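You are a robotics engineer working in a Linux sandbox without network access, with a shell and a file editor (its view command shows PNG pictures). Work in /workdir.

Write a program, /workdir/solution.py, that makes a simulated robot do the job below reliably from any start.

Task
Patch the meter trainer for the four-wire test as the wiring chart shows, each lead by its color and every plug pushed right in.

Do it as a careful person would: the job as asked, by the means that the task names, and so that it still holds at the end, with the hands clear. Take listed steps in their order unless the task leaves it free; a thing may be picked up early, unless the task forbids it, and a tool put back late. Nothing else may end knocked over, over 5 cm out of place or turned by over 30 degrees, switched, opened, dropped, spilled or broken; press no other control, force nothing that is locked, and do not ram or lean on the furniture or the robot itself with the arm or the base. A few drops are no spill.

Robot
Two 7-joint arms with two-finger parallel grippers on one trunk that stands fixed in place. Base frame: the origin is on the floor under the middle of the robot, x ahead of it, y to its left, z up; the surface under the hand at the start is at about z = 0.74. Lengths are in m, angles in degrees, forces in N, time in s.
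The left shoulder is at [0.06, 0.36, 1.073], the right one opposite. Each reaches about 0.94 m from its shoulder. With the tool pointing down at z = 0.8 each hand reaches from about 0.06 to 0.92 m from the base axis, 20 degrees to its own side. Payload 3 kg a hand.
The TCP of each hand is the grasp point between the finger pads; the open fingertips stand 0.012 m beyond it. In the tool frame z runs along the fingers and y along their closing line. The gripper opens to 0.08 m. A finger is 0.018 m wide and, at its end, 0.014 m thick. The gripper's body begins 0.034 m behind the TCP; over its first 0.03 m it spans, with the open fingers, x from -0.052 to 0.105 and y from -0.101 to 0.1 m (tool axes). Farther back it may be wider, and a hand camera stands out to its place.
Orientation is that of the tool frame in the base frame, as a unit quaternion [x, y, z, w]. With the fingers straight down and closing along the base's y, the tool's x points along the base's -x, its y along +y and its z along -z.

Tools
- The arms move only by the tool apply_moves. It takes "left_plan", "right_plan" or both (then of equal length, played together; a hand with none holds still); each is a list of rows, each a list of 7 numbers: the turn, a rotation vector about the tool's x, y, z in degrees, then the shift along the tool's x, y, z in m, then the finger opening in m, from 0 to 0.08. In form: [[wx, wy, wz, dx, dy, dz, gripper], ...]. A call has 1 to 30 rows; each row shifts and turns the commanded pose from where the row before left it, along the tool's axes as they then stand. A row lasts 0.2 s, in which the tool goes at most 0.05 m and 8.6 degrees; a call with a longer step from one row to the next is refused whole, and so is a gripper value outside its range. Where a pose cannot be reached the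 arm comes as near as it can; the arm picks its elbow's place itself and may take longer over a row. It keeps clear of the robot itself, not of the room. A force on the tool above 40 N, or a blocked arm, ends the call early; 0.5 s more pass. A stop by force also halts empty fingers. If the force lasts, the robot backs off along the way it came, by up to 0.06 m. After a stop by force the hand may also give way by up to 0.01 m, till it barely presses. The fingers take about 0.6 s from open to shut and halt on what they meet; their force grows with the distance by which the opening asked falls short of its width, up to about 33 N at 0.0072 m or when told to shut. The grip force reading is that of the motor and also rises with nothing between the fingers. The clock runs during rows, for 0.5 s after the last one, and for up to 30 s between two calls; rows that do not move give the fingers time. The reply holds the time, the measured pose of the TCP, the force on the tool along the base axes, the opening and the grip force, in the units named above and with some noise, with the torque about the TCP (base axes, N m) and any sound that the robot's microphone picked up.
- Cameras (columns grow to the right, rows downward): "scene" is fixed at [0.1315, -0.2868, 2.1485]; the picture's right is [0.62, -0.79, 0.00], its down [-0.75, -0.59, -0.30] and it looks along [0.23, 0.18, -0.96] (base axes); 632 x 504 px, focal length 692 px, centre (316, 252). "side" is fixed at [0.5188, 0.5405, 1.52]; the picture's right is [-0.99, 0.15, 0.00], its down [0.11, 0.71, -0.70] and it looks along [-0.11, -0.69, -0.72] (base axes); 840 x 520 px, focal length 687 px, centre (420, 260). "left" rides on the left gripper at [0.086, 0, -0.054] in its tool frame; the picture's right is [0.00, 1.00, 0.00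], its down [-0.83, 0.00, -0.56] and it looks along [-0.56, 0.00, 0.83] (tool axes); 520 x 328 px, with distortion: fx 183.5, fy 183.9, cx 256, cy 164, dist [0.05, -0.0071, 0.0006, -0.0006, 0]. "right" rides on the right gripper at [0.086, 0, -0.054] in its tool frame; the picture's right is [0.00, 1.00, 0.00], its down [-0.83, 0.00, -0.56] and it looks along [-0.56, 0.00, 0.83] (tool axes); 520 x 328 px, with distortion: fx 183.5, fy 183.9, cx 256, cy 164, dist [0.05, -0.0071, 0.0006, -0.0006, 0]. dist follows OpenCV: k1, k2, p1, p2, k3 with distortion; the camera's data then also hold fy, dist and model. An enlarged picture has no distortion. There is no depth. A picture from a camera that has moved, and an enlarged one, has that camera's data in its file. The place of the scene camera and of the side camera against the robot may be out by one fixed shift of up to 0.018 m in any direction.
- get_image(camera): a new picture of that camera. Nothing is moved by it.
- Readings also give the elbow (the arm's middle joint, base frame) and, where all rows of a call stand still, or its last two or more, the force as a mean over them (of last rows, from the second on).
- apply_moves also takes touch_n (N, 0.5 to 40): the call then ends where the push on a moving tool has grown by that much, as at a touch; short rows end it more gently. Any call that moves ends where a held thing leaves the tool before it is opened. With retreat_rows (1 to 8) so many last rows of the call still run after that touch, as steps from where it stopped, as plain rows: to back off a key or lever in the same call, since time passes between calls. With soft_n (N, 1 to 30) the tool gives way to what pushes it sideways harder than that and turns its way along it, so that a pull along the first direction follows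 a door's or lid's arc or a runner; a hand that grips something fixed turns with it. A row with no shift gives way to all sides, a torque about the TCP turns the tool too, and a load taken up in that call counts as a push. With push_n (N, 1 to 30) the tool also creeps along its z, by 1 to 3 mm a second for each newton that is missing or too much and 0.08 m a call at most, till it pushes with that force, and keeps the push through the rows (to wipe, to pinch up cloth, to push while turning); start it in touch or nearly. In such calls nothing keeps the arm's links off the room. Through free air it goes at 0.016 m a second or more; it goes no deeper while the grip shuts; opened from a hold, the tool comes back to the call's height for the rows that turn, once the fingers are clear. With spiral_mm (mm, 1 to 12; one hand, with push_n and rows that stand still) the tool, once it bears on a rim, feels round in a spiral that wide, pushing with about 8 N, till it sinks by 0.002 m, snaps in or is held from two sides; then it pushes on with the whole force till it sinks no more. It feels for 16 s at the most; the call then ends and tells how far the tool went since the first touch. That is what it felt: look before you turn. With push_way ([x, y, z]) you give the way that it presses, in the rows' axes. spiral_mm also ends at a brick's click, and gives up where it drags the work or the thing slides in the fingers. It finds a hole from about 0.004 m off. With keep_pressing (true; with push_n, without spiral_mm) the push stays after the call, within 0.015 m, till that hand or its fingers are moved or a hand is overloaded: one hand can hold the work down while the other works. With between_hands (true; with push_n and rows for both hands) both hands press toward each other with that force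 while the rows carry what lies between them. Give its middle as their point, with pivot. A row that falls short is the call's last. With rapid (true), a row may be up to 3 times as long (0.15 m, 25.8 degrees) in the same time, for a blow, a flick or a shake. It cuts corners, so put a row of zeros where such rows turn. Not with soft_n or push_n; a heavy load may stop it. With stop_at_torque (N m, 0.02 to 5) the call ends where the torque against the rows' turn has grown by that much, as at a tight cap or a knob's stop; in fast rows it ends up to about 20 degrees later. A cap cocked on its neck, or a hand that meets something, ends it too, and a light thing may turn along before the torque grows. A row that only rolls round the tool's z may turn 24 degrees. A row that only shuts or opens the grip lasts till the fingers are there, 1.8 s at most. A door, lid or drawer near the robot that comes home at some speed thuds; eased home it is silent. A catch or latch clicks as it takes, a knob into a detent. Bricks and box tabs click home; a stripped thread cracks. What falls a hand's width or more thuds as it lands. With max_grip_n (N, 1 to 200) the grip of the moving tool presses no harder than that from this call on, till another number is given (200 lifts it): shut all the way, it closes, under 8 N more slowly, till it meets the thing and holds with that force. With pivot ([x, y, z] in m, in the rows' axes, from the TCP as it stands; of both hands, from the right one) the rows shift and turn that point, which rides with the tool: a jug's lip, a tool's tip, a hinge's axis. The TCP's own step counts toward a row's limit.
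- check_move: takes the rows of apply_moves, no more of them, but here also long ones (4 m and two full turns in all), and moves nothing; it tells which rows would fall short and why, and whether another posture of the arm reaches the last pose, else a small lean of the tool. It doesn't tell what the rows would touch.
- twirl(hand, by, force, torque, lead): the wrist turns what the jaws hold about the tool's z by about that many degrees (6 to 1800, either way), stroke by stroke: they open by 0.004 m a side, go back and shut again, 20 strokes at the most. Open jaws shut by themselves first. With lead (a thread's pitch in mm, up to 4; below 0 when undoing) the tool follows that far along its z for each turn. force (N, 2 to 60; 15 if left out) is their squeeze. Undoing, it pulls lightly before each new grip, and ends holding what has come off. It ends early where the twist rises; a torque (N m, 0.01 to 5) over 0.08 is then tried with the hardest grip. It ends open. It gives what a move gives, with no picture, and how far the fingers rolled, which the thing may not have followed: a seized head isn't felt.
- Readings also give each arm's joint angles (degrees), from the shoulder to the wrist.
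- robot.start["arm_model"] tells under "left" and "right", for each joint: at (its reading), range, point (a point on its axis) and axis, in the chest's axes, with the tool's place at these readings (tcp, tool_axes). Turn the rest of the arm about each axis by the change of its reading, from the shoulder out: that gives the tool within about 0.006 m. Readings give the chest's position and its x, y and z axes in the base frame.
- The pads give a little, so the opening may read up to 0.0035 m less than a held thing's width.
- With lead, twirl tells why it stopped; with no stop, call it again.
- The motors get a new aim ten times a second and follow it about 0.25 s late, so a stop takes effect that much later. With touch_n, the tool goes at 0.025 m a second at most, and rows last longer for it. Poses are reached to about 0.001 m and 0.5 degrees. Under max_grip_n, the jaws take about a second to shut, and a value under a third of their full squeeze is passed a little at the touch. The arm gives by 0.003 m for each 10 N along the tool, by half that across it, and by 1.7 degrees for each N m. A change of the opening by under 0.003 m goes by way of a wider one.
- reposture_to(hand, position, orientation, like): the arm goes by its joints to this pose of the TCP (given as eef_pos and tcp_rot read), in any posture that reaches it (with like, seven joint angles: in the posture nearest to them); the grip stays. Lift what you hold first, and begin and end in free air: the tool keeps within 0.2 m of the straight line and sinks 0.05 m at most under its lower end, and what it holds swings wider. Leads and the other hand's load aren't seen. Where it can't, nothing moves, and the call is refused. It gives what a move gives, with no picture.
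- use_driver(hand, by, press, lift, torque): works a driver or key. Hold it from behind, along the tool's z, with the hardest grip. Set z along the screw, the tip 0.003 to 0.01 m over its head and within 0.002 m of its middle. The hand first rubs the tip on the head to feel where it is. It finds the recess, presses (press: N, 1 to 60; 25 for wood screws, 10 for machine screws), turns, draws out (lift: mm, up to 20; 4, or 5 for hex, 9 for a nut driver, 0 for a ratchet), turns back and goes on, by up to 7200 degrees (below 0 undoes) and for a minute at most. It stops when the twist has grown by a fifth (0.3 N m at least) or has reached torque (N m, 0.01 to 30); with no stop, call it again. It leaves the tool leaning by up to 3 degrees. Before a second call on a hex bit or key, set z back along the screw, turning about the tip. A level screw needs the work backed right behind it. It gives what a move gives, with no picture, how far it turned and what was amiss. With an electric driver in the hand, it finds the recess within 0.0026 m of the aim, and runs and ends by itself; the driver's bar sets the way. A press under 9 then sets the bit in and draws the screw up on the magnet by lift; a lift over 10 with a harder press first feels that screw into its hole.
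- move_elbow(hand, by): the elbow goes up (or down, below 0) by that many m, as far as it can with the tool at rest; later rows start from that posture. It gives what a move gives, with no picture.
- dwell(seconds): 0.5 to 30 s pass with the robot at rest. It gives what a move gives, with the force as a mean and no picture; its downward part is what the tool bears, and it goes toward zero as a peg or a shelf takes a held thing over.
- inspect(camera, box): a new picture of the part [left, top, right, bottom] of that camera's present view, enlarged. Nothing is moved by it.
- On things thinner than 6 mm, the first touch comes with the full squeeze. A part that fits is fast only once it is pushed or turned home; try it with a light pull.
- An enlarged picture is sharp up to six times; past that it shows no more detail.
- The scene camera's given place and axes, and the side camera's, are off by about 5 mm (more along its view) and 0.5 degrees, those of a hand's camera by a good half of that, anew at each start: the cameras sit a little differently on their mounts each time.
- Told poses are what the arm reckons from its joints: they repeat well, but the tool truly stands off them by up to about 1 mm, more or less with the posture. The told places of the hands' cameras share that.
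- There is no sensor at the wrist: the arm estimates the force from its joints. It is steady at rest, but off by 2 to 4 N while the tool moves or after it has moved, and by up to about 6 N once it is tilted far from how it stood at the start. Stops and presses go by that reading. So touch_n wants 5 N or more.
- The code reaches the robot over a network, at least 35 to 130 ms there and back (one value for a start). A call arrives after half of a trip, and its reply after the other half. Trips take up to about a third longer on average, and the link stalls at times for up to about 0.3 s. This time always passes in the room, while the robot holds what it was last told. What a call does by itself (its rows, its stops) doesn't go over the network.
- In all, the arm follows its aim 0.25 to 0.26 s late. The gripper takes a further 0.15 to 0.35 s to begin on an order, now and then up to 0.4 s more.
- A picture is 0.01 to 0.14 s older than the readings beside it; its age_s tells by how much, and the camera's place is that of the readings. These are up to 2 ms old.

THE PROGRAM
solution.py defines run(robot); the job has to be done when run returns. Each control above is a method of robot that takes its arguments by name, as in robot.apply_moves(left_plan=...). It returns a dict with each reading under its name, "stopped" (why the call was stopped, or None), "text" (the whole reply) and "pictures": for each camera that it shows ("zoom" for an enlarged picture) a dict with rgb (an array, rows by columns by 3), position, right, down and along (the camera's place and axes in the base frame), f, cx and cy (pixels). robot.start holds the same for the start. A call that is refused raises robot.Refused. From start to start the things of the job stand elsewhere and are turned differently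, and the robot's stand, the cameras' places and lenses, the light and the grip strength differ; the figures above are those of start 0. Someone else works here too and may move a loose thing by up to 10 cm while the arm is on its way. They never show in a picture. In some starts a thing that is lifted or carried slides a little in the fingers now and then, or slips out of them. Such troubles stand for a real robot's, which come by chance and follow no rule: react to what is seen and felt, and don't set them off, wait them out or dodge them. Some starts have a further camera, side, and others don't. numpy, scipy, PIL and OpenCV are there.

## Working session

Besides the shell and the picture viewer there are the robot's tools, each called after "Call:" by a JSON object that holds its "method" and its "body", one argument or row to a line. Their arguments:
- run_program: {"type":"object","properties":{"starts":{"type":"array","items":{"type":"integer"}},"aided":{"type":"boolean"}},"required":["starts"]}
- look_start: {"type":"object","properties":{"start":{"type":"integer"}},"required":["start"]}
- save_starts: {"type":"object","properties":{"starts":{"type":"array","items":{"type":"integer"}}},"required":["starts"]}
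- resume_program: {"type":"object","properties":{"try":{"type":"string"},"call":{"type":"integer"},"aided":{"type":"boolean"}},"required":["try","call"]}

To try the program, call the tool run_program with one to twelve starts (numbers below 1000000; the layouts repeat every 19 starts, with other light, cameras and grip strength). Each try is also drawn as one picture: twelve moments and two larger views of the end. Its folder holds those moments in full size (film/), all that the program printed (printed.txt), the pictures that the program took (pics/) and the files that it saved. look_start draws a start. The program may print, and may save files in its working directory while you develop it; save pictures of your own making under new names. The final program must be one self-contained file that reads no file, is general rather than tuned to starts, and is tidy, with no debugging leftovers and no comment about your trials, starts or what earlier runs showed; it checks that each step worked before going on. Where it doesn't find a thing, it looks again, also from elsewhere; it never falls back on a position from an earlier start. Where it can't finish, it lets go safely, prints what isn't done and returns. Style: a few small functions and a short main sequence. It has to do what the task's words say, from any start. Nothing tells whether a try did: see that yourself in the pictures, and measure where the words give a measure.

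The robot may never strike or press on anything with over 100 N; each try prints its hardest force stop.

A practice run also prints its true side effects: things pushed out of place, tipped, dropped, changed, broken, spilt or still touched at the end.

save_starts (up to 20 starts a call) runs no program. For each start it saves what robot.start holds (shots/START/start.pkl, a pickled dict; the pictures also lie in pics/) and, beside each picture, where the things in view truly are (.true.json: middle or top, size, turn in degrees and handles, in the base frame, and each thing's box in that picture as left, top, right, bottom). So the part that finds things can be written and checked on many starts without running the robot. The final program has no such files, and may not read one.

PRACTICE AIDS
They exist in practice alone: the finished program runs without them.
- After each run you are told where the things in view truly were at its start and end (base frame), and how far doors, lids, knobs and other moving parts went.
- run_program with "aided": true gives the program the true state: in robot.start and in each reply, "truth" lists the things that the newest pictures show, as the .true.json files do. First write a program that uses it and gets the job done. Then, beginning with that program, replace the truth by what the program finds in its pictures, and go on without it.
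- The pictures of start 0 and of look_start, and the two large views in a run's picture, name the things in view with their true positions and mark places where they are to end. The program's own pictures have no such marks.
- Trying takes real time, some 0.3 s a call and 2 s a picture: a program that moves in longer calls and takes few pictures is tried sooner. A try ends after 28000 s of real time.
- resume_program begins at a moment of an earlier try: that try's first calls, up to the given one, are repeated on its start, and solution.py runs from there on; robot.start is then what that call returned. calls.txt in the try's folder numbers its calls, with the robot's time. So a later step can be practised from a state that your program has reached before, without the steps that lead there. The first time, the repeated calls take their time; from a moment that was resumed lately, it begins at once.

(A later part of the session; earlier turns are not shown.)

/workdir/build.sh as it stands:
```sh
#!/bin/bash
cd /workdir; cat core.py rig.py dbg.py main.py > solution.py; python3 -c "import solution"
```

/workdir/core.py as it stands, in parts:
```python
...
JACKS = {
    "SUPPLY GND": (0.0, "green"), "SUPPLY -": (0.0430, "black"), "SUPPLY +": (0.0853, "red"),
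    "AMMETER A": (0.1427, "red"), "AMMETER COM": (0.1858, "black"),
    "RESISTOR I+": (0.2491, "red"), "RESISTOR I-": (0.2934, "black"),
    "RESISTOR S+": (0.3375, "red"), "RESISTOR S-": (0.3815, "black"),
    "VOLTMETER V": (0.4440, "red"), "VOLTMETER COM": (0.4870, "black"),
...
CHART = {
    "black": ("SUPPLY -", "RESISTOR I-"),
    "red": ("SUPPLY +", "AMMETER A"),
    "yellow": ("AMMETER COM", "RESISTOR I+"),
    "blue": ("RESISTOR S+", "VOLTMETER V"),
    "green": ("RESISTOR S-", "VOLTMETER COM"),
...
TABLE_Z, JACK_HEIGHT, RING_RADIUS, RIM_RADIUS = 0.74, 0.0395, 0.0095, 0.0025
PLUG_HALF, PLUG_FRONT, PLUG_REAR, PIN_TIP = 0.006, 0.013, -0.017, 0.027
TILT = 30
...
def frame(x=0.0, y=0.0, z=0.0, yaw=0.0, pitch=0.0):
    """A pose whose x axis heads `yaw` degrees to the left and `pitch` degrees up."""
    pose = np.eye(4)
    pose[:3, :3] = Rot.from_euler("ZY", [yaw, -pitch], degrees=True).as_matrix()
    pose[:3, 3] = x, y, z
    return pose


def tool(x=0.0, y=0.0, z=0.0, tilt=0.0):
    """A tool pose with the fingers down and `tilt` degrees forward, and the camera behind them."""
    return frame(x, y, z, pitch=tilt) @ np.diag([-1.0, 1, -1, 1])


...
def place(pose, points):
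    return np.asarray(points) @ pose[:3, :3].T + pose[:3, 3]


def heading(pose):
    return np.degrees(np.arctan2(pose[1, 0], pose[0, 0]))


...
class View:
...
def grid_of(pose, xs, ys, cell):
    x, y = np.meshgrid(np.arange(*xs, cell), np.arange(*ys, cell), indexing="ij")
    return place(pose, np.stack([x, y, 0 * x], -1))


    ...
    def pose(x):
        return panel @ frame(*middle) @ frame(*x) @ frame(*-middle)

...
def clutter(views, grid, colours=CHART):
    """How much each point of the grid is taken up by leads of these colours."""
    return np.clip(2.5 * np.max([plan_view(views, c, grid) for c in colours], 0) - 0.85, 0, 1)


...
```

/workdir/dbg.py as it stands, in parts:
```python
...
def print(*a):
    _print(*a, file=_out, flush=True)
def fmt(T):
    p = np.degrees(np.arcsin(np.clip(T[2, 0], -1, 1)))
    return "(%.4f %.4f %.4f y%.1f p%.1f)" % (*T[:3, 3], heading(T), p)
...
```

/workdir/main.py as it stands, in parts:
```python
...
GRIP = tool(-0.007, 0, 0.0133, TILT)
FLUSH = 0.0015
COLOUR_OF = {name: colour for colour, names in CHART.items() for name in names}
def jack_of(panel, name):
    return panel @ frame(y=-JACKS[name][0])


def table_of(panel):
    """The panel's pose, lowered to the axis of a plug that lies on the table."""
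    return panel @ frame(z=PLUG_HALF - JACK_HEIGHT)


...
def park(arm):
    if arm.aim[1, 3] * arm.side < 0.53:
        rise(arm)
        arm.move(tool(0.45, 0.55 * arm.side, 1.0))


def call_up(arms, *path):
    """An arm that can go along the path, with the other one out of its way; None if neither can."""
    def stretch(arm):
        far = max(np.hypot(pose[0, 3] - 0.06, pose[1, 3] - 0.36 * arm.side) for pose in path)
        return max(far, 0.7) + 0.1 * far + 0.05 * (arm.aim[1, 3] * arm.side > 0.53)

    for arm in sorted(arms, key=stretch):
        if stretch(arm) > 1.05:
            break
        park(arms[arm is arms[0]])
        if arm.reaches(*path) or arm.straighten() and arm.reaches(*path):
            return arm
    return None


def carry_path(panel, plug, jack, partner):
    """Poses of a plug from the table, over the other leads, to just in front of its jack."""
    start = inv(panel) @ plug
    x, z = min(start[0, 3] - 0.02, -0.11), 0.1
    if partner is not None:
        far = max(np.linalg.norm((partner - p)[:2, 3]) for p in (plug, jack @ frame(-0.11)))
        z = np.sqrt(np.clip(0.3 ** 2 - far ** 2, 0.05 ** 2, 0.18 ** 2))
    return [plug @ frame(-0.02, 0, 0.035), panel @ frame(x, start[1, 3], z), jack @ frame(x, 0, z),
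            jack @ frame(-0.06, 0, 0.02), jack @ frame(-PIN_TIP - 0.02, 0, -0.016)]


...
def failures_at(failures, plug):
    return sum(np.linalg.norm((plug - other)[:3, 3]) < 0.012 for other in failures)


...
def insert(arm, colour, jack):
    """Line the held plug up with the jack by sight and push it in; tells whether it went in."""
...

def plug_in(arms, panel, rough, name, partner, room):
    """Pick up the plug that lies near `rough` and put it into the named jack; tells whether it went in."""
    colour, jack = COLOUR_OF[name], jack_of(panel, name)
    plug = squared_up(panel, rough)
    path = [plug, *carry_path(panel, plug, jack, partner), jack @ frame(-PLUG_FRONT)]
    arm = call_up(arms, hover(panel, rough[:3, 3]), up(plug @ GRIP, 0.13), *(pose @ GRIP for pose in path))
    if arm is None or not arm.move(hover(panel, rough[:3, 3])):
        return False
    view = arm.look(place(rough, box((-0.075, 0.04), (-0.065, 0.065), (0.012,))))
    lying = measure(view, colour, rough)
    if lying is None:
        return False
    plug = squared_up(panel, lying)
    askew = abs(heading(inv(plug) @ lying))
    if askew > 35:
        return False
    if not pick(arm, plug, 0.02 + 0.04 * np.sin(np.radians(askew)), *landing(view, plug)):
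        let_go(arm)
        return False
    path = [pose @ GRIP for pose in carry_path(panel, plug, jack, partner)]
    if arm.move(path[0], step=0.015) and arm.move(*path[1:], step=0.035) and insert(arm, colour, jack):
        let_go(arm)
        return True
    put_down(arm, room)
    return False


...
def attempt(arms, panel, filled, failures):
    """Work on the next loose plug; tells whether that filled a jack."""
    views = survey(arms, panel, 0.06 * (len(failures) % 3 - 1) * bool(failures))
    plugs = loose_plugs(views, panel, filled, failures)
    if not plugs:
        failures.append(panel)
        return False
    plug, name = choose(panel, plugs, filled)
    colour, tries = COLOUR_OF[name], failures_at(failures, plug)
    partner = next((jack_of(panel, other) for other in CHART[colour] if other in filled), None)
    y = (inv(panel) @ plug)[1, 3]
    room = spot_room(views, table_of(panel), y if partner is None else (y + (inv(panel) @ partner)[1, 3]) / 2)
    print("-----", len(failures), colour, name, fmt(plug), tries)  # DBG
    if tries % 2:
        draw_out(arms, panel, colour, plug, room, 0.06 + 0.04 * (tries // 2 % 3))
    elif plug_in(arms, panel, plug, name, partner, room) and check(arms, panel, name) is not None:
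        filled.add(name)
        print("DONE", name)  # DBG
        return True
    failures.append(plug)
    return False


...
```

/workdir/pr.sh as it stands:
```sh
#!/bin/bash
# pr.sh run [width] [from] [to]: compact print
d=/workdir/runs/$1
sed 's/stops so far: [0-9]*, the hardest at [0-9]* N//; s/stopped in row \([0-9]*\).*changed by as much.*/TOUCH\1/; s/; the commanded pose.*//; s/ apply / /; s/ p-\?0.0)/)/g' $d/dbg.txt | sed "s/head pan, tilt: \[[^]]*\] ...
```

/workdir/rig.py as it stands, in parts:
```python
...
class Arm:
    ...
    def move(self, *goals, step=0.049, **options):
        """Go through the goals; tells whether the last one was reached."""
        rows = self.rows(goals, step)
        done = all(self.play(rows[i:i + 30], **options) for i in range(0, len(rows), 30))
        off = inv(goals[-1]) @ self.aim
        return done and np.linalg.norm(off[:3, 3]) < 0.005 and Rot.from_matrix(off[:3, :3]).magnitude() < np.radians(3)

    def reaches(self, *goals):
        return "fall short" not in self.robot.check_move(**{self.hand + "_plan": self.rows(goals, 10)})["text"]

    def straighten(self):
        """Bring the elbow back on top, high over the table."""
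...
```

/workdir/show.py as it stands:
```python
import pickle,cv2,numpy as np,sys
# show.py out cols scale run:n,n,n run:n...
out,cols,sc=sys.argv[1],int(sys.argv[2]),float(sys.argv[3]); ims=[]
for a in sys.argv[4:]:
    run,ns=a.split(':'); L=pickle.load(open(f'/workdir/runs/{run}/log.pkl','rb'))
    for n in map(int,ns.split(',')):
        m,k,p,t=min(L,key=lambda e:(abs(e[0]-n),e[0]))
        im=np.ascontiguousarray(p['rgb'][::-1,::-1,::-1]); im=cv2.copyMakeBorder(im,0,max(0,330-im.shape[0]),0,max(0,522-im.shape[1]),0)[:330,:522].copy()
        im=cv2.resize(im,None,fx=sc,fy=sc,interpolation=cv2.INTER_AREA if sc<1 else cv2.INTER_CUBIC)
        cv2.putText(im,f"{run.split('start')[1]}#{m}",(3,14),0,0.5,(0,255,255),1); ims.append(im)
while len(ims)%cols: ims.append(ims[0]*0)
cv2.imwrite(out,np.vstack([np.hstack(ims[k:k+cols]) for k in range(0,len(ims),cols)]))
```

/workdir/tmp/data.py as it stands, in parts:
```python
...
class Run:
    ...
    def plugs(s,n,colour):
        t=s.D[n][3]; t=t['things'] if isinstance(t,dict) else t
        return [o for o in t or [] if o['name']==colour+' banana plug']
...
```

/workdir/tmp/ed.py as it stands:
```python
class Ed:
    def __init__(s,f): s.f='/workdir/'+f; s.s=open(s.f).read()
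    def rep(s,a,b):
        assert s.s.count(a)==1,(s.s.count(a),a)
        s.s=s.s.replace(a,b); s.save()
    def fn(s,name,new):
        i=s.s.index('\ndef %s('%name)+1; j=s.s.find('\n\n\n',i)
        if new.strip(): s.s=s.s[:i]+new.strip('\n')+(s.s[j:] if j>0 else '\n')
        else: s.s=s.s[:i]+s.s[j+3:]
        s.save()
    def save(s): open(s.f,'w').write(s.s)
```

View /workdir/tmp/a.png

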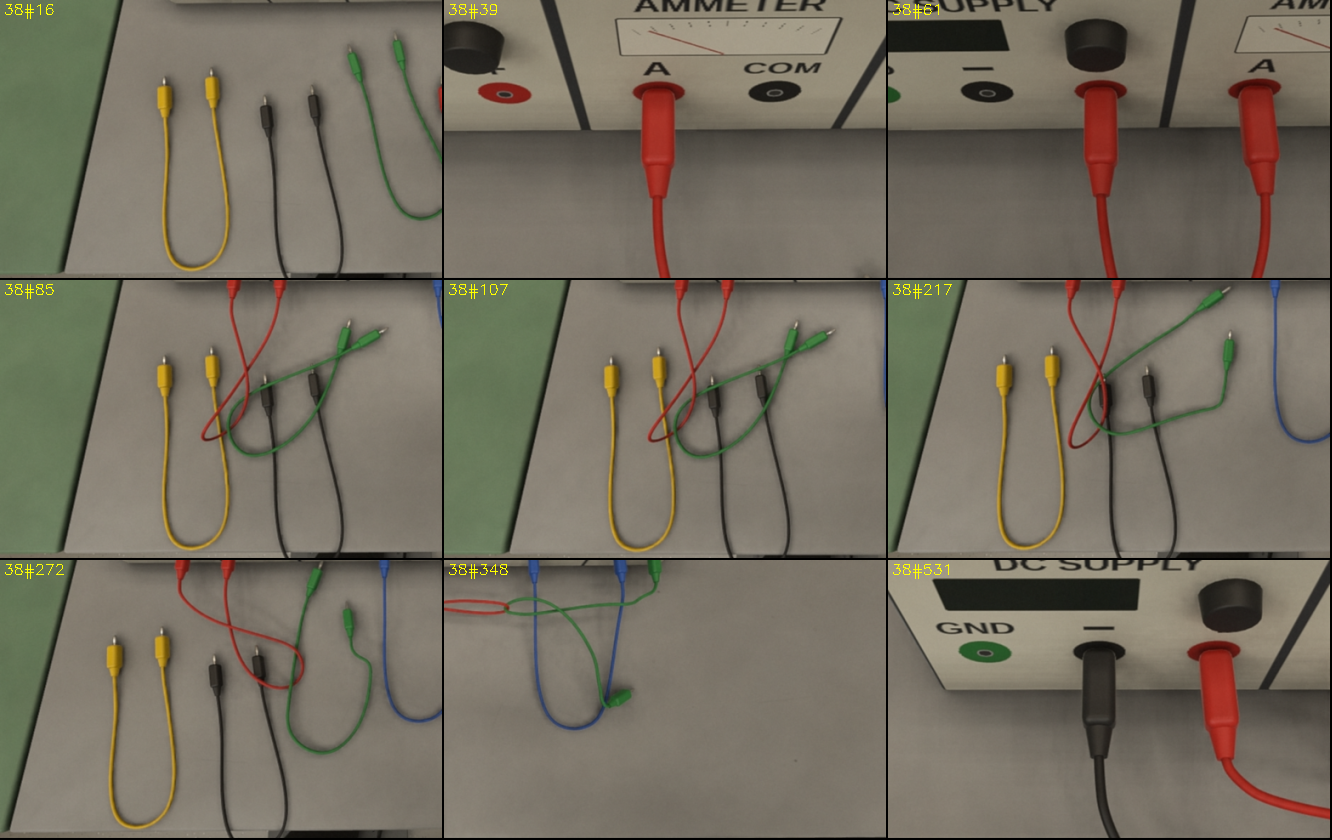

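```bash
cd /workdir; for r in 38 44 45 48; do echo $r; grep "^seat" runs/018_start$r/dbg.txt | awk '{x=substr($4,2); if (x<-0.0009 || x>0.0008) print}' | grep -v " 0.0[0-9]* ref" | cut -c1-150; done; J=1 ./pr.sh 018_start48 260 388 397; python3 - <<'E'
import pickle,numpy as np
s=pickle.load(open('shots/0/start.pkl','rb'))
m=s['arm_model']['right']
print(m)
E
python3 show.py tmp/a.png 3 0.85 018_start48:172,189,268,327,346,387 018_start44:197,288,354
```

```text
38
seat RESISTOR S+ (-0.0004 0.0002 -0.0001 y0.0 p-0.6) 0.7 ref (-0.0131 0.0026 -0.0000 y-0.0 p0.0) ([0.552, -0.215, 0.78], 0.0, 90)
seat VOLTMETER V (-0.0004 -0.0000 -0.0001 y0.1 p-0.6) 0.73 ref (-0.0129 0.0027 -0.0000 y-0.0 p0.0) ([0.552, -0.321, 0.78], 0.0, 90)
seat RESISTOR S+ (-0.0004 0.0002 -0.0001 y0.0 p-0.4) 0.72 ref (-0.0129 0.0027 -0.0000 y-0.0 p0.0) ([0.552, -0.215, 0.78], 0.0, 90)
seat VOLTMETER V (-0.0005 0.0001 -0.0001 y0.2 p-0.2) 0.74 ref (-0.0122 0.0029 -0.0000 y-0.0 p0.0) ([0.552, -0.321, 0.78], 0.0, 90)
seat VOLTMETER COM (-0.0004 -0.0001 0.0000 y-0.4 p0.5) 0.75 ref (-0.0117 0.0034 0.0000 y-0.0 p0.0) ([0.552, -0.364, 0.78], -180.0, 91)
seat SUPPLY + (-0.0004 -0.0006 -0.0000 y1.7 p0.2) 0.67 ref (-0.0135 0.0014 -0.0000 y-0.0 p0.0) ([0.551, 0.036, 0.78], -179.0, 90)
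seat AMMETER A (-0.0008 -0.0003 0.0000 y1.4 p0.0) 0.68 ref (-0.0133 0.0020 -0.0000 y-0.0 p0.0) ([0.551, -0.021, 0.78], 1.0, 90)
seat RESISTOR I- (0.0026 -0.0005 0.0000 y0.6 p-0.1) 0.15 ref (-0.0132 0.0025 -0.0000 y-0.0 p0.0) ([0.431, -0.116, 0.746], 5.0, 90)
seat RESISTOR S+ (-0.0004 0.0002 -0.0001 y0.0 p-0.4) 0.65 ref (-0.0129 0.0030 -0.0000 y-0.0 p0.0) ([0.552, -0.215, 0.78], 0.0, 90)
seat VOLTMETER V (-0.0004 0.0002 -0.0001 y0.0 p-0.3) 0.73 ref (-0.0128 0.0034 -0.0000 y-0.0 p0.0) ([0.552, -0.321, 0.78], 0.0, 90)
seat VOLTMETER COM (-0.0004 0.0007 0.0000 y-2.0 p0.2) 0.75 ref (-0.0127 0.0027 -0.0000 y0.0 p0.0) ([0.551, -0.363, 0.78], 178.0, 90)
seat RESISTOR I- (-0.0003 0.0004 -0.0000 y0.0 p-0.1) 0.62 ref (-0.0122 0.0028 -0.0000 y-0.0 p0.0) ([0.552, -0.171, 0.78], 0.0, 89)
seat RESISTOR I+ (-0.0001 0.0001 0.0000 y-0.2 p0.3) 0.65 ref (-0.0128 0.0026 -0.0000 y-0.0 p0.0) ([0.552, -0.127, 0.78], 0.0, 90)
seat SUPPLY + (-0.0006 -0.0004 -0.0000 y1.7 p0.2) 0.66 ref (-0.0130 0.0019 -0.0000 y-0.0 p0.0) ([0.551, 0.036, 0.78], -178.0, 90)
seat AMMETER COM (-0.0001 0.0000 0.0001 y0.0 p0.3) 0.65 ref (-0.0127 0.0027 0.0000 y-0.0 p0.0) ([0.552, -0.064, 0.78], 0.0, 90)
seat RESISTOR I+ (-0.0000 0.0001 0.0000 y-0.2 p0.3) 0.65 ref (-0.0127 0.0020 -0.0000 y-0.0 p0.0) ([0.552, -0.127, 0.78], 0.0, 90)
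seat RESISTOR I- (-0.0002 0.0004 -0.0000 y0.0 p0.1) 0.67 ref (-0.0126 0.0024 -0.0000 y-0.0 p0.0) ([0.552, -0.171, 0.78], 0.0, 90)
seat RESISTOR S+ (-0.0004 0.0002 -0.0000 y-0.0 p-0.0) 0.69 ref (-0.0122 0.0026 -0.0000 y-0.0 p0.0) ([0.552, -0.215, 0.78], 0.0, 90)
seat VOLTMETER V (-0.0005 0.0003 -0.0000 y0.0 p-0.1) 0.74 ref (-0.0118 0.0033 -0.0000 y-0.0 p0.0) ([0.552, -0.321, 0.78], 0.0, 90)
seat VOLTMETER COM (-0.0006 0.0007 0.0000 y-2.0 p0.5) 0.75 ref (-0.0111 0.0033 0.0000 y-0.0 p0.0) ([0.551, -0.363, 0.78], 178.0, 90)
44
seat SUPPLY - (-0.0001 0.0001 -0.0000 y0.0 p-0.1) 0.64 ref (-0.0137 -0.0015 -0.0000 y0.0 p0.0) ([0.552, 0.128, 0.78], 0.0, 90)
seat AMMETER A (-0.0005 -0.0003 -0.0000 y0.2 p0.0) 0.61 ref (-0.0135 -0.0006 -0.0000 y0.0 p0.0) ([0.552, 0.029, 0.78], 0.0, 91)
seat SUPPLY + (-0.0004 0.0001 -0.0000 y0.0 p0.1) 0.62 ref (-0.0131 -0.0008 -0.0000 y0.0 p0.0) ([0.552, 0.086, 0.78], -180.0, 91)
seat RESISTOR I- (-0.0006 0.0000 -0.0000 y0.0 p-0.1) 0.65 ref (-0.0127 -0.0003 -0.0000 y0.0 p0.0) ([0.552, -0.121, 0.779], 0.0, 91)
seat VOLTMETER V (-0.0006 -0.0002 -0.0000 y0.4 p-0.0) 0.73 ref (-0.0119 0.0010 -0.0000 y0.0 p0.0) ([0.552, -0.271, 0.78], -180.0, 90)
seat SUPPLY - (-0.0002 -0.0004 -0.0000 y-0.0 p-0.2) 0.53 ref (-0.0128 -0.0019 -0.0000 y0.0 p0.0) ([0.552, 0.128, 0.78], 0.0, 90)
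seat RESISTOR I- (-0.0001 0.0002 -0.0000 y0.0 p0.0) 0.55 ref (-0.0120 -0.0004 -0.0000 y0.0 p0.0) ([0.552, -0.121, 0.78], -1.0, 89)
seat RESISTOR S- (-0.0001 -0.0001 0.0001 y-0.0 p0.5) 0.75 ref (-0.0122 0.0007 -0.0000 y0.0 p0.0) ([0.552, -0.209, 0.78], 0.0, 90)
seat VOLTMETER V (-0.0006 0.0003 -0.0000 y-0.8 p-0.1) 0.74 ref (-0.0123 0.0001 -0.0000 y0.0 p0.0) ([0.552, -0.27, 0.78], 179.0, 90)
seat VOLTMETER COM (-0.0000 0.0004 0.0001 y-0.1 p0.5) 0.74 ref (-0.0123 0.0009 0.0000 y0.0 p0.0) ([0.552, -0.313, 0.78], 3.0, 90)
seat RESISTOR S+ (-0.0008 -0.0001 0.0000 y0.4 p0.0) 0.73 ref (-0.0128 0.0001 -0.0000 y0.0 p0.0) ([0.552, -0.165, 0.78], -180.0, 91)
seat SUPPLY + (-0.0008 -0.0005 -0.0000 y1.3 p0.2) 0.68 ref (-0.0130 -0.0014 -0.0000 y0.0 p0.0) ([0.551, 0.086, 0.78], -179.0, 90)
seat AMMETER COM (-0.0007 -0.0007 0.0001 y1.3 p0.7) 0.75 ref (-0.0128 -0.0013 -0.0000 y0.0 p0.0) ([0.551, -0.014, 0.78], 1.0, 90)
seat RESISTOR I- (-0.0003 0.0002 -0.0000 y0.0 p-0.1) 0.56 ref (-0.0129 -0.0009 -0.0000 y0.0 p0.0) ([0.552, -0.121, 0.78], 0.0, 90)
seat RESISTOR S+ (-0.0007 -0.0001 0.0000 y0.3 p0.1) 0.73 ref (-0.0127 -0.0006 -0.0000 y0.0 p0.0) ([0.552, -0.165, 0.78], -180.0, 91)
seat RESISTOR S- (-0.0001 -0.0001 0.0000 y0.0 p0.7) 0.76 ref (-0.0129 -0.0006 -0.0000 y0.0 p0.0) ([0.552, -0.209, 0.78], 0.0, 91)
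seat VOLTMETER V (-0.0007 0.0001 0.0000 y-0.1 p-0.0) 0.74 ref (-0.0123 0.0006 -0.0000 y0.0 p0.0) ([0.552, -0.271, 0.78], 179.0, 90)
seat VOLTMETER COM (-0.0000 0.0004 0.0000 y0.0 p0.7) 0.74 ref (-0.0124 0.0000 -0.0000 y0.0 p0.0) ([0.552, -0.314, 0.78], 2.0, 90)
45
seat RESISTOR I- (-0.0003 0.0003 -0.0001 y0.0 p0.0) 0.65 ref (-0.0126 0.0006 -0.0000 y-0.0 p0.0) ([0.752, -0.021, 0.78], 0.0, 90)
seat SUPPLY - (-0.0004 -0.0003 -0.0000 y-0.0 p-0.1) 0.62 ref (-0.0128 -0.0000 -0.0000 y-0.0 p0.0) ([0.752, 0.228, 0.78], 0.0, 90)
seat AMMETER A (-0.0002 0.0004 -0.0000 y0.0 p0.4) 0.61 ref (-0.0126 0.0006 -0.0000 y-0.0 p0.0) ([0.752, 0.129, 0.78], 0.0, 90)
seat SUPPLY + (-0.0002 0.0000 -0.0000 y0.0 p0.0) 0.65 ref (-0.0131 0.0001 -0.0000 y-0.0 p0.0) ([0.752, 0.186, 0.78], -3.0, 90)
seat RESISTOR S+ (-0.0003 0.0000 0.0000 y-0.0 p-0.0) 0.74 ref (-0.0131 0.0009 -0.0000 y-0.0 p0.0) ([0.752, -0.065, 0.78], 0.0, 90)
seat VOLTMETER V (-0.0004 0.0002 0.0000 y0.1 p0.0) 0.74 ref (-0.0129 0.0017 -0.0000 y-0.0 p0.0) ([0.752, -0.171, 0.78], 0.0, 90)
seat AMMETER COM (-0.0000 0.0001 0.0001 y0.0 p0.6) 0.71 ref (-0.0133 0.0009 -0.0000 y-0.0 p0.0) ([0.752, 0.086, 0.78], 0.0, 91)
seat SUPPLY - (-0.0008 0.0000 -0.0000 y-0.0 p0.1) 0.64 ref (-0.0132 -0.0006 -0.0000 y-0.0 p0.0) ([0.751, 0.228, 0.78], 0.0, 90)
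seat SUPPLY + (-0.0001 -0.0000 -0.0000 y-0.0 p0.0) 0.64 ref (-0.0129 -0.0000 -0.0000 y-0.0 p0.0) ([0.752, 0.186, 0.78], 1.0, 90)
seat AMMETER A (-0.0002 0.0003 -0.0000 y0.0 p0.4) 0.62 ref (-0.0130 0.0000 -0.0000 y-0.0 p0.0) ([0.752, 0.129, 0.78], 0.0, 90)
seat AMMETER COM (-0.0002 0.0001 0.0001 y-0.0 p0.4) 0.66 ref (-0.0132 0.0004 0.0000 y-0.0 p0.0) ([0.752, 0.086, 0.78], 0.0, 90)
seat RESISTOR I+ (-0.0000 -0.0000 0.0001 y-0.0 p0.6) 0.68 ref (-0.0124 0.0010 -0.0000 y-0.0 p0.0) ([0.752, 0.023, 0.78], 166.0, 90)
seat RESISTOR I- (0.0013 0.0003 -0.0000 y-0.5 p-0.1) 0.46 ref (-0.0128 0.0008 -0.0000 y-0.0 p0.0) ([0.752, -0.021, 0.78], -1.0, 91)
seat RESISTOR S+ (-0.0006 0.0001 0.0000 y-0.2 p0.2) 0.74 ref (-0.0130 0.0009 0.0000 y-0.0 p0.0) ([0.752, -0.065, 0.78], 0.0, 90)
seat VOLTMETER V (-0.0003 0.0002 0.0000 y0.1 p0.2) 0.75 ref (-0.0128 0.0014 -0.0000 y-0.0 p0.0) ([0.752, -0.171, 0.78], 0.0, 90)
48
seat SUPPLY - (-0.0003 -0.0005 -0.0000 y0.1 p-0.0) 0.57 ref (-0.0131 0.0001 -0.0000 y0.0 p0.0) ([0.702, 0.078, 0.78], 1.0, 90)
seat SUPPLY + (-0.0001 0.0002 -0.0000 y-0.3 p0.1) 0.61 ref (-0.0141 -0.0001 -0.0000 y0.0 p0.0) ([0.702, 0.036, 0.78], 179.0, 91)
seat RESISTOR S+ (-0.0004 0.0001 -0.0000 y0.2 p-0.1) 0.71 ref (-0.0130 0.0009 -0.0000 y0.0 p0.0) ([0.702, -0.215, 0.78], 0.0, 90)
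seat VOLTMETER V (-0.0007 0.0002 -0.0000 y-0.1 p-0.1) 0.73 ref (-0.0127 0.0008 -0.0000 y-0.0 p0.0) ([0.702, -0.321, 0.78], 0.0, 91)
seat SUPPLY - (-0.0007 -0.0004 -0.0000 y0.2 p-0.2) 0.6 ref (-0.0127 -0.0004 -0.0000 y0.0 p0.0) ([0.702, 0.078, 0.78], 1.0, 90)
seat SUPPLY + (-0.0005 -0.0002 -0.0000 y0.5 p-0.0) 0.65 ref (-0.0129 -0.0002 -0.0000 y0.0 p0.0) ([0.702, 0.036, 0.78], -180.0, 90)
seat AMMETER A (-0.0004 0.0002 0.0000 y0.0 p0.3) 0.65 ref (-0.0130 -0.0019 0.0000 y-0.0 p0.0) ([0.702, -0.021, 0.78], 0.0, 90)
seat RESISTOR S- (-0.0004 -0.0000 0.0000 y-1.1 p0.4) 0.75 ref (-0.0131 0.0016 -0.0000 y0.0 p0.0) ([0.701, -0.259, 0.78], -1.0, 90)
seat VOLTMETER V (-0.0005 0.0002 -0.0000 y-0.0 p-0.2) 0.73 ref (-0.0131 0.0019 -0.0000 y0.0 p0.0) ([0.702, -0.321, 0.78], 0.0, 91)
seat SUPPLY - (0.0009 -0.0007 0.0000 y0.9 p-0.2) 0.51 ref (-0.0131 -0.0005 -0.0000 y0.0 p0.0) ([0.701, 0.077, 0.78], 2.0, 90)
seat SUPPLY + (-0.0005 -0.0003 -0.0000 y0.4 p-0.0) 0.65 ref (-0.0127 -0.0002 -0.0000 y0.0 p0.0) ([0.702, 0.036, 0.78], -179.0, 90)
seat AMMETER A (-0.0004 0.0001 -0.0000 y0.0 p0.1) 0.65 ref (-0.0127 -0.0000 -0.0000 y0.0 p0.0) ([0.702, -0.021, 0.78], 0.0, 90)
seat VOLTMETER V (-0.0005 0.0002 -0.0000 y-0.1 p-0.1) 0.75 ref (-0.0134 0.0009 -0.0000 y0.0 p0.0) ([0.702, -0.321, 0.78], 0.0, 91)
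   #390 t518 r [0.6722, -0.2616, 0.8269] F[0.4, -0.9, 1.8] w0.0224 J[22, 32, -14, 129, -8, -10, 20]  
   #391 t520 r [0.6931, -0.2609, 0.7935] F[-1.5, -0.8, 0.3] w0.0224 J[20, 39, -12, 123, -8, -11, 21] {'touch_n': 8} 
   #392 t522 r [0.6924, -0.2595, 0.7933] F[-1.8, 1.5, 1.1] w0.0112 J[21, 40, -13, 123, -7, -11, 21]  
   #393 t523 r [0.6949, -0.2594, 0.793] F[-1.0, 1.4, 1.5] w0.0112 J[20, 40, -12, 122, -8, -10, 20] {'touch_n': 22}  | TOUCH3
depth 13.5
   #394 t531 r [0.6959, -0.2588, 0.7941] F[-0.1, -0.4, 0.3] w0.0112 J[18, 39, -10, 122, -7, -8, 21] {'push_n': 25, 'spiral_mm': 4} the right tool went since the first touch: [0.0004, 0.0007, 0.0012] |  | stopped in row 2 (right hand): it sank and bears again, 
depth 14.2
   #395 t533 r [0.6959, -0.2588, 0.7941] F[0.0, -0.5, 0.8] w0.0224 J[18, 39, -10, 122, -7, -8, 21]  
   #396 t533 r [0.677, -0.2589, 0.8283] F[0.0, -0.9, 0.8] w0.0224 J[20, 32, -12, 127, -7, -7, 20]  
   #397 t534 r [0.6773, -0.2591, 0.9211] F[2.2, -0.9, 0.3] w0.0224 J[21, 19, -12, 130, -8, 4, 19]  
{'at': [-6.36, -10.69, 0.32, 133.63, 0.06, 57.06, -6.08], 'range': [[-164.0, 164.0], [-99.0, 99.0], [-164.0, 164.0], [6.0, 174.0], [-164.0, 164.0], [-33.0, 179.0], [-209.0, 119.0]], 'point': [[0.06, -0.36, 0.0], [0.06, -0.36, 0.0], [0.0017, -0.3535, 0.3105], [0.0824, -0.362, 0.3258], [0.4474, -0.4008, 0.1863], [0.4474, -0.4008, 0.1863], [0.5349, -0.4102, 0.0793]], 'axis': [[0.0, 0.0, 1.0], [0.1108, 0.9938, 0.0], [-0.1844, 0.0206, 0.9826], [0.1053, 0.9944, -0.001], [0.8345, -0.0889, -0.5437], [0.1059, 0.9944, -0.0001], [0.0, -0.0001, -1.0]], 'slides': [False, False, False, False, False, False, False], 'tcp': [0.5349, -0.4102, -0.0207], 'tool_axes': [[-1.0, 0.0, 0.0], [0.0, 1.0, -0.0001], [0.0, -0.0001, -1.0]]}
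```

View /workdir/tmp/a.png

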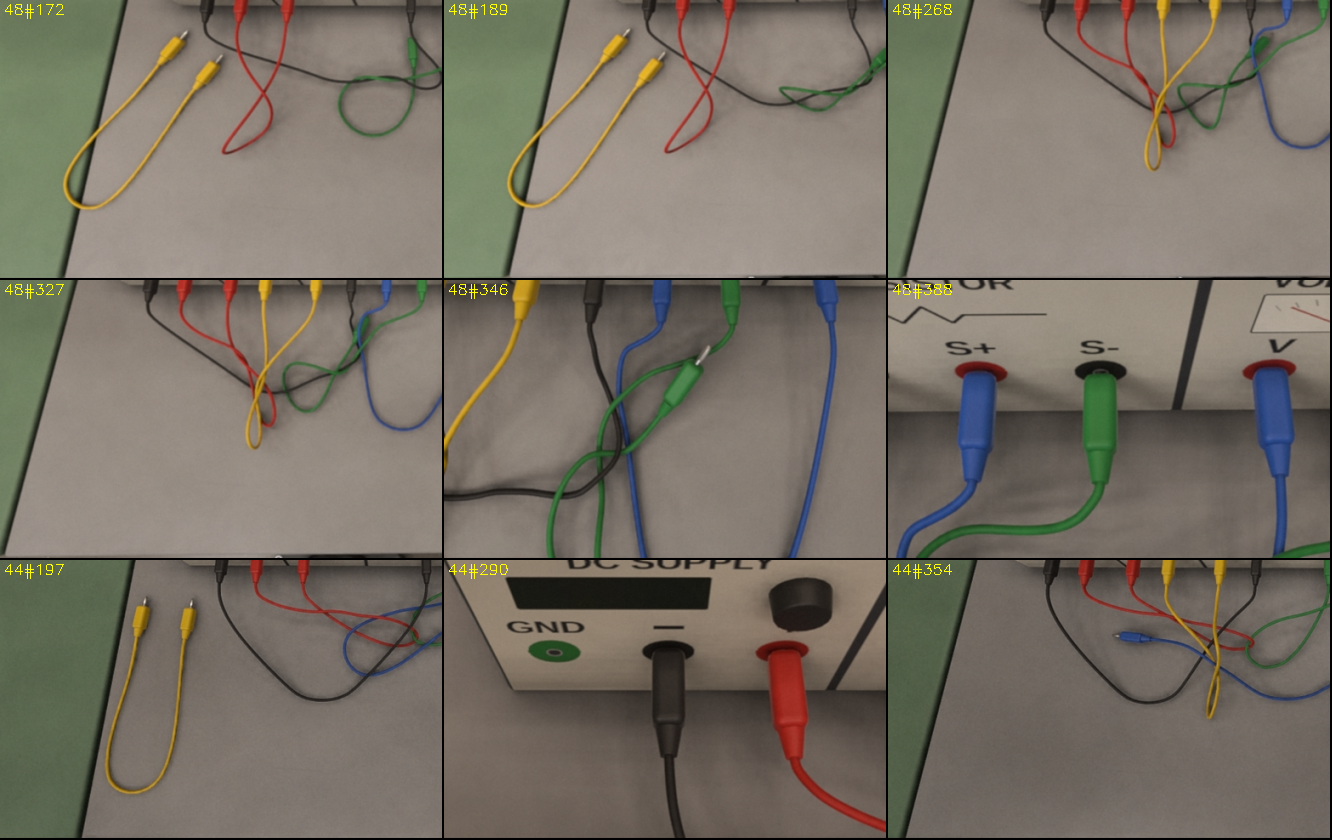

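```bash
cd /workdir; cp solution.py tmp/solution_v4.py; cp main.py tmp/main_v4.py; cp core.py tmp/core_v4.py; cp rig.py tmp/rig_v4.py; cat > tmp/ik.py <<'E'
import sys,pickle; sys.path.insert(0,'/workdir')
from core import *
S=pickle.load(open('/workdir/shots/0/start.pkl','rb'))
def fk(q,h='right'):
    m=S['arm_model'][h]; T=np.eye(4)
    for a,p,d in zip(m['axis'],m['point'],np.array(q)-m['at']):
        M=np.eye(4); M[:3,:3]=Rot.from_rotvec(np.array(a)/np.linalg.norm(a)*d,degrees=True).as_matrix(); M[:3,3]=p-M[:3,:3]@p; T=T@M
    E=np.eye(4); E[:3,:3]=np.array(m['tool_axes']).T; E[:3,3]=m['tcp']
    return frame(z=1.073)@T@E
def ik(T,j3=0,q0=None):
    def res(x):
        q=np.r_[x[:2],j3,x[2:]]; D=inv(T)@fk(q); return np.r_[D[:3,3]*1000,Rot.from_matrix(D[:3,:3]).as_rotvec()*200]
    best=[]
    for j5,j6 in ((0,40),(0,-20),(60,20),(-60,20),(90,-20),(-90,-20)):
        r=least_squares(res,[np.degrees(np.arctan2(T[1,3]+0.36,T[0,3])),20,120,j5,j6,-j5],max_nfev=40)
        if r.cost<1: best.append(np.r_[r.x[:2],j3,r.x[2:]])
    return min(best,key=lambda q:abs(q[4]),default=None)
GRIP = tool(-0.007, 0, 0.0133, TILT)
if __name__=='__main__':
    for name,z,p in (('pick',0.746,0),('pre',0.80,0),('pre-20',0.80,-20),('mid',0.96,0),('mid-30',0.96,-30),('top',1.26,0)):
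        print(name,'(J4,J5,J6) by x; rows dy')
        for dy in (0,0.1,0.2,0.35,0.5):
            out=[]
            for x in (0.35,0.42,0.5,0.55,0.62,0.7):
                q=ik(frame(x,-0.36+dy,z,0,p)@GRIP); out.append('      -      ' if q is None else '%4.0f%5.0f%4.0f'%tuple(q[3:6]))
            print('%.2f'%dy,' |'.join(out))
E
python3 tmp/ik.py
```

```text
pick (J4,J5,J6) by x; rows dy
0.00  238   -0  44 | 168    0 -54 | 157    0 -41 | 149    0 -34 | 137    0 -25 | 122    0 -15
0.10  173   19 -59 | 165   16 -49 | 154   16 -38 | 147   17 -32 | 134   20 -24 | 117   35 -14
0.20  165   37 -43 | 157   35 -39 | 146   36 -32 | 138   39 -27 | 124   51 -20 | 104  -85   6
0.35  136   84 -29 | 128   85 -27 | 123  -96  18 | 116  -91  16 | 107  -79  14 |  94  -62  15
0.50  120  -72  28 | 113  -71  26 | 105  -66  25 |  98  -62  24 |  87  -54  25 |  69  -41  29
pre (J4,J5,J6) by x; rows dy
0.00  231   -0  52 | 174    0 -44 | 162    0 -33 | 153    0 -27 | 141    0 -20 | 126    0 -11
0.10  180   23 -48 | 171   21 -40 | 159   21 -31 | 150   22 -26 | 138   29 -18 | 113  -81   1
0.20  169   48 -35 | 161   45 -32 | 149   48 -26 | 139   54 -22 | 116   96 -16 | 110  -71   6
0.35  145  -90  23 | 137  -90  20 | 128  -86  17 | 121  -80  16 | 112  -70  15 |  99  -54  16
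0.50  123  -65  30 | 117  -64  28 | 109  -60  26 | 102  -56  26 |  91  -49  27 |  73  -39  30
pre-20 (J4,J5,J6) by x; rows dy
0.00  180    0 -10 | 168    0  -5 | 154   -0   2 | 145   -0   7 | 132   -0  13 | 115   -0  21
0.10  173   50  -8 | 161  -55   1 | 151  -22   4 | 143  -12   8 | 130   -7  14 | 113   -4  22
0.20  163  -63   5 | 156  -44   6 | 145  -24   9 | 137  -17  12 | 124  -11  18 | 107   -7  26
0.35  148  -35  13 | 140  -27  15 | 129  -20  18 | 121  -16  21 | 108  -12  27 |  90   -9  35
0.50  124  -21  25 | 116  -18  27 | 105  -15  31 |  97  -13  34 |  82  -10  41 |  54   -8  52
mid (J4,J5,J6) by x; rows dy
0.00  193   -0  21 | 180   -0   4 | 166   -0   0 | 158   -0   1 | 145   -0   3 | 129   -0   8
0.10  187  -28  19 | 175  -40   8 | 161  -44   5 | 153  -41   5 | 141  -32   6 | 126  -21  10
0.20  174  -48  23 | 165  -53  16 | 153  -53  13 | 145  -49  12 | 134  -41  13 | 120  -31  16
0.35  152  -51  32 | 146  -51  28 | 136  -49  25 | 129  -47  24 | 119  -41  24 | 104  -34  26
0.50  127  -45  40 | 121  -44  38 | 113  -42  36 | 106  -40  36 |  95  -36  37 |  77  -30  41
mid-30 (J4,J5,J6) by x; rows dy
0.00  171   -0  50 | 160   -0  45 | 146   -0  44 | 137   -0  46 | 123   -0  49 | 104   -0  55
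0.10  168   -0  48 | 157   -0  45 | 144   -0  45 | 135   -0  46 | 121   -0  49 | 102   -0  55
0.20  161   -0  45 | 151   -0  44 | 138   -0  45 | 129   -0  47 | 115   -0  51 |  96   -0  57
0.35  143   -0  45 | 134   -0  46 | 122   -0  49 | 113   -0  52 |  99   -0  56 |  77   -0  65
0.50  119   -0  50 | 110   -0  53 |  97   -0  57 |  87   -0  61 |  69   -0  68 |      -      
top (J4,J5,J6) by x; rows dy
0.00  149   -0  69 | 144   -0  60 | 136   -0  54 | 129   -0  51 | 119   -0  49 | 104   -0  50
0.10  147  -14  70 | 142  -11  61 | 134   -9  54 | 127   -9  52 | 117   -8  50 | 102   -6  51
0.20  140  -22  71 | 136  -19  63 | 128  -17  56 | 121  -16  54 | 111  -14  53 |  96  -12  54
0.35  125  -28  71 | 120  -26  66 | 112  -24  62 | 105  -22  60 |  94  -20  60 |  77  -18  62
0.50  100  -29  75 |  95  -28  72 |  86  -26  70 |  78  -25  70 |  62  -23  73 |      -      
```

```bash
cd /workdir; PYTHONPATH=tmp python3 - <<'E'
from ed import Ed
c=Ed('core.py')
c.fn('spot_room','''
def spot_room(views, colours, table, y, cell=0.002):
    """How crowded the freest spot for a plug near y is, and its pose, facing the panel."""
    grid = grid_of(table, (-0.26, -0.01), (-0.68, 0.12), cell)
    taken = cv2.GaussianBlur(clutter(views, grid, colours).astype(np.float32), (0, 0), 0.022 / cell)
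    xs, ys, _ = np.moveaxis(place(inv(table), grid), -1, 0)
    cost = taken + 3 * (ys - y) ** 2 + 4 * (xs + 0.1) ** 2 + (np.abs(xs + 0.135) > 0.065) + (np.abs(ys + 0.3) > 0.33)
    return cost.min(), frame(*grid[np.unravel_index(cost.argmin(), cost.shape)], heading(table))
''')
m=Ed('main.py')
m.fn('call_up','''
def call_up(arms, *path):
    """An arm that can go along the path, with the other one out of its way; None if neither can."""
    def spans(arm):
        return [np.hypot(pose[0, 3] - 0.06, pose[1, 3] - 0.36 * arm.side) for pose in path]

    def strain(arm):
        cramped = max(0.58 - span for span, pose in zip(spans(arm), path) if pose[2, 3] < 0.85) if min(p[2, 3] for p in path) < 0.85 else 0
        return max(0, cramped) + max(0, max(spans(arm)) - 0.75) + 0.03 * (arm.aim[1, 3] * arm.side > 0.53)

    for arm in sorted((arm for arm in arms if max(spans(arm)) < 0.95), key=strain):
        park(arms[arm is arms[0]])
        if arm.reaches(*path) or arm.straighten() and arm.reaches(*path):
            return arm
    return None
''')
m.fn('carry_path','''
def aloft(panel, below, height):
    """A plug's pose at that height over the table, nosed down where the arm would otherwise fold too far."""
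    x, y = below[:2, 3]
    return frame(x, y, TABLE_Z + height, heading(panel), np.interp(x, (0.45, 0.65), (-30, 0)))


def carry_path(panel, plug, jack, room):
    """Poses of a plug from the table to just in front of its jack.

    Given a free spot, the whole lead is first lifted clear of the others and its far plug is laid there.
    """
    start = plug @ frame(-0.02, 0, 0.035)
    if room is None:
        stops = [(start, 0.11), (jack @ frame(-0.1), 0.11)]
    else:
        drop = room @ frame(0.07)
        stops = [(start, 0.15), (start, HANG + 0.03), (drop, HANG + 0.03), (drop, HANG - 0.02),
                 (room @ frame(-0.06), HANG - 0.11), (jack @ frame(-0.15), 0.16)]
    return [start, *(aloft(panel, *stop) for stop in stops), jack @ frame(-0.06, 0, 0.02), jack @ frame(-PIN_TIP - 0.02, 0, -0.016)]
''')
m.rep("FLUSH = 0.0015","FLUSH, HANG = 0.0012, 0.5")
m.fn('choose','''
def choose(panel, plugs, filled, failures):
    """The colour and pose of the next plug: to finish a lead, or to begin the order that buries the fewest plugs."""
    def trouble(plug, jacks):
        x, y = (inv(panel) @ plug)[:2, 3]
        buried = sum(np.interp(-x, (0.05, 0.08, 0.22), (4, 2, 0.5)) * np.exp(-((y + JACKS[name][0]) / 0.028) ** 2) for name in jacks)
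        return buried + 3 * failures_at(failures, plug) + abs(heading(inv(panel) @ plug)) / 60

    def blocked(plug):
        return 6 * sum(other is not plug and (np.abs(inv(plug) @ other)[:2, 3] < (0.035, 0.028)).all() for _, other in plugs)

    def plan(order):
        jacks, total, picks = set(filled), 0, []
        for colour in order:
            costs = [(trouble(plug, jacks) + (0 if picks else blocked(plug)), plug) for c, plug in plugs if c == colour]
            cost, plug = min(costs, key=lambda c: c[0])
            total += cost + 0.2 * sum(c for c, _ in costs)
            picks.append((colour, plug))
            jacks.update(CHART[colour])
        return total, picks[0]

    colours = {colour for colour, _ in plugs}
    begun = {colour for colour in colours if filled.intersection(CHART[colour])}
    return min(map(plan, itertools.permutations(sorted(begun or colours))), key=lambda p: p[0])[1]


def assign(views, panel, colour, filled):
    """The jack for the next plug of that lead, and a free spot near the jack that is filled last."""
    names = [name for name in CHART[colour] if name not in filled]
    others = [c for c in CHART if c != colour or len(names) == 1]
    middle = np.mean([JACKS[name][0] for name in CHART[colour]])
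    rooms = [spot_room(views, others, table_of(panel), -middle - 0.08 * np.sign(JACKS[name][0] - middle)) for name in names]
    room = min(rooms, key=lambda room: room[0])[1]
    return max(names, key=lambda name: abs(JACKS[name][0] + (inv(panel) @ room)[1, 3])), room
''')
m.rep("def plug_in(arms, panel, rough, name, partner, room):","def plug_in(arms, panel, rough, name, room, first):")
m.rep("carry_path(panel, plug, jack, partner), jack","carry_path(panel, plug, jack, room if first else None), jack")
m.rep('''    path = [pose @ GRIP for pose in carry_path(panel, plug, jack, partner)]
''','''    path = [pose @ GRIP for pose in carry_path(panel, plug, jack, room if first else None)]
    if first:  # DBG
        arm.move(path[0], step=0.015)  # DBG
        print("room", fmt(room))  # DBG
        for k in (2, 3, 4, 5, 6):  # DBG
            arm.move(*path[1 if k == 2 else k:k + 1], step=0.035)  # DBG
            arm.robot.get_image(camera="scene"); arm.robot.get_image(camera="side")  # DBG
            print("hang", k, fmt(arm.aim @ inv(GRIP)), [(t["centre"], t["tilt"]) for t in SPY.truth if t["name"] == colour + " banana plug"])  # DBG
        path = path[6:]  # DBG
''')
m.rep('''    plug, name = choose(panel, plugs, filled)
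    colour, tries = COLOUR_OF[name], failures_at(failures, plug)
    partner = next((jack_of(panel, other) for other in CHART[colour] if other in filled), None)
    y = (inv(panel) @ plug)[1, 3]
    room = spot_room(views, table_of(panel), y if partner is None else (y + (inv(panel) @ partner)[1, 3]) / 2)
''','''    colour, plug = choose(panel, plugs, filled, failures)
    name, room = assign(views, panel, colour, filled)
    tries = failures_at(failures, plug)
''')
m.rep("plug_in(arms, panel, plug, name, partner, room) and","plug_in(arms, panel, plug, name, room, filled.isdisjoint(CHART[colour])) and")
E
./build.sh; ls runs/018_start38/pics | head -5
```

```text
000_left.json
000_left.png
000_right.json
000_right.png
000_scene.json
```

Call:
{"method": "run_program", "body": {
  "starts": [38],
  "aided": true
}}

```text
start 38: the program ran to its end; ended at 670 s after 532 calls; force stops 0; side effects: none; picture: runs/019_start38/film.png
truly, at the start (base frame, m): black patch lead middle [0.296, -0.057, 0.742]; black banana plug middle [0.411, -0.001, 0.746], turned -78.0 degrees; black banana plug middle [0.424, -0.059, 0.746], turned -78.0 degrees; red patch lead middle [0.319, -0.266, 0.744]; red banana plug middle [0.433, -0.222, 0.746], turned -86.0 degrees; red banana plug middle [0.45, -0.276, 0.746], turned -81.0 degrees; yellow patch lead middle [0.32, 0.078, 0.742]; yellow banana plug middle [0.436, 0.131, 0.746], turned -79.0 degrees; yellow banana plug middle [0.447, 0.072, 0.746], turned -79.0 degrees; blue patch lead middle [0.422, -0.488, 0.742]; blue banana plug middle [0.519, -0.405, 0.746], turned -63.0 degrees; blue banana plug middle [0.546, -0.459, 0.746], turned -63.0 degrees; green patch lead middle [0.369, -0.175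, 0.744]; green banana plug middle [0.479, -0.108, 0.746], turned -70.0 degrees; green banana plug middle [0.495, -0.165, 0.746], turned -77.0 degrees; wiring chart middle [0.85, -0.182, 0.921], turned -103.0 degrees
truly, at the end (base frame, m): black patch lead middle [0.453, -0.051, 0.763]; black banana plug middle [0.552, -0.171, 0.78], turned 64.0 degrees; black banana plug middle [0.552, 0.078, 0.78], turned -90.0 degrees; red patch lead middle [0.434, 0.015, 0.755]; red banana plug middle [0.552, 0.036, 0.78], turned -90.0 degrees; red banana plug middle [0.552, -0.021, 0.78], turned -91.0 degrees; yellow patch lead middle [0.434, -0.09, 0.753]; yellow banana plug middle [0.552, -0.064, 0.78], turned -90.0 degrees; yellow banana plug middle [0.552, -0.127, 0.78], turned -90.0 degrees; blue patch lead middle [0.442, -0.266, 0.769]; blue banana plug middle [0.552, -0.321, 0.78], turned 90.0 degrees; blue banana plug middle [0.552, -0.215, 0.78], turned -90.0 degrees; green patch lead middle [0.436, -0.33, 0.766]; green banana plug middle [0.552, -0.364, 0.78], turned 90.0 degrees; green banana plug middle [0.552, -0.259, 0.78], turned 90.0 degrees; feeder deck middle [0.63, 0.595, 0.759], turned -90.0 degrees
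```

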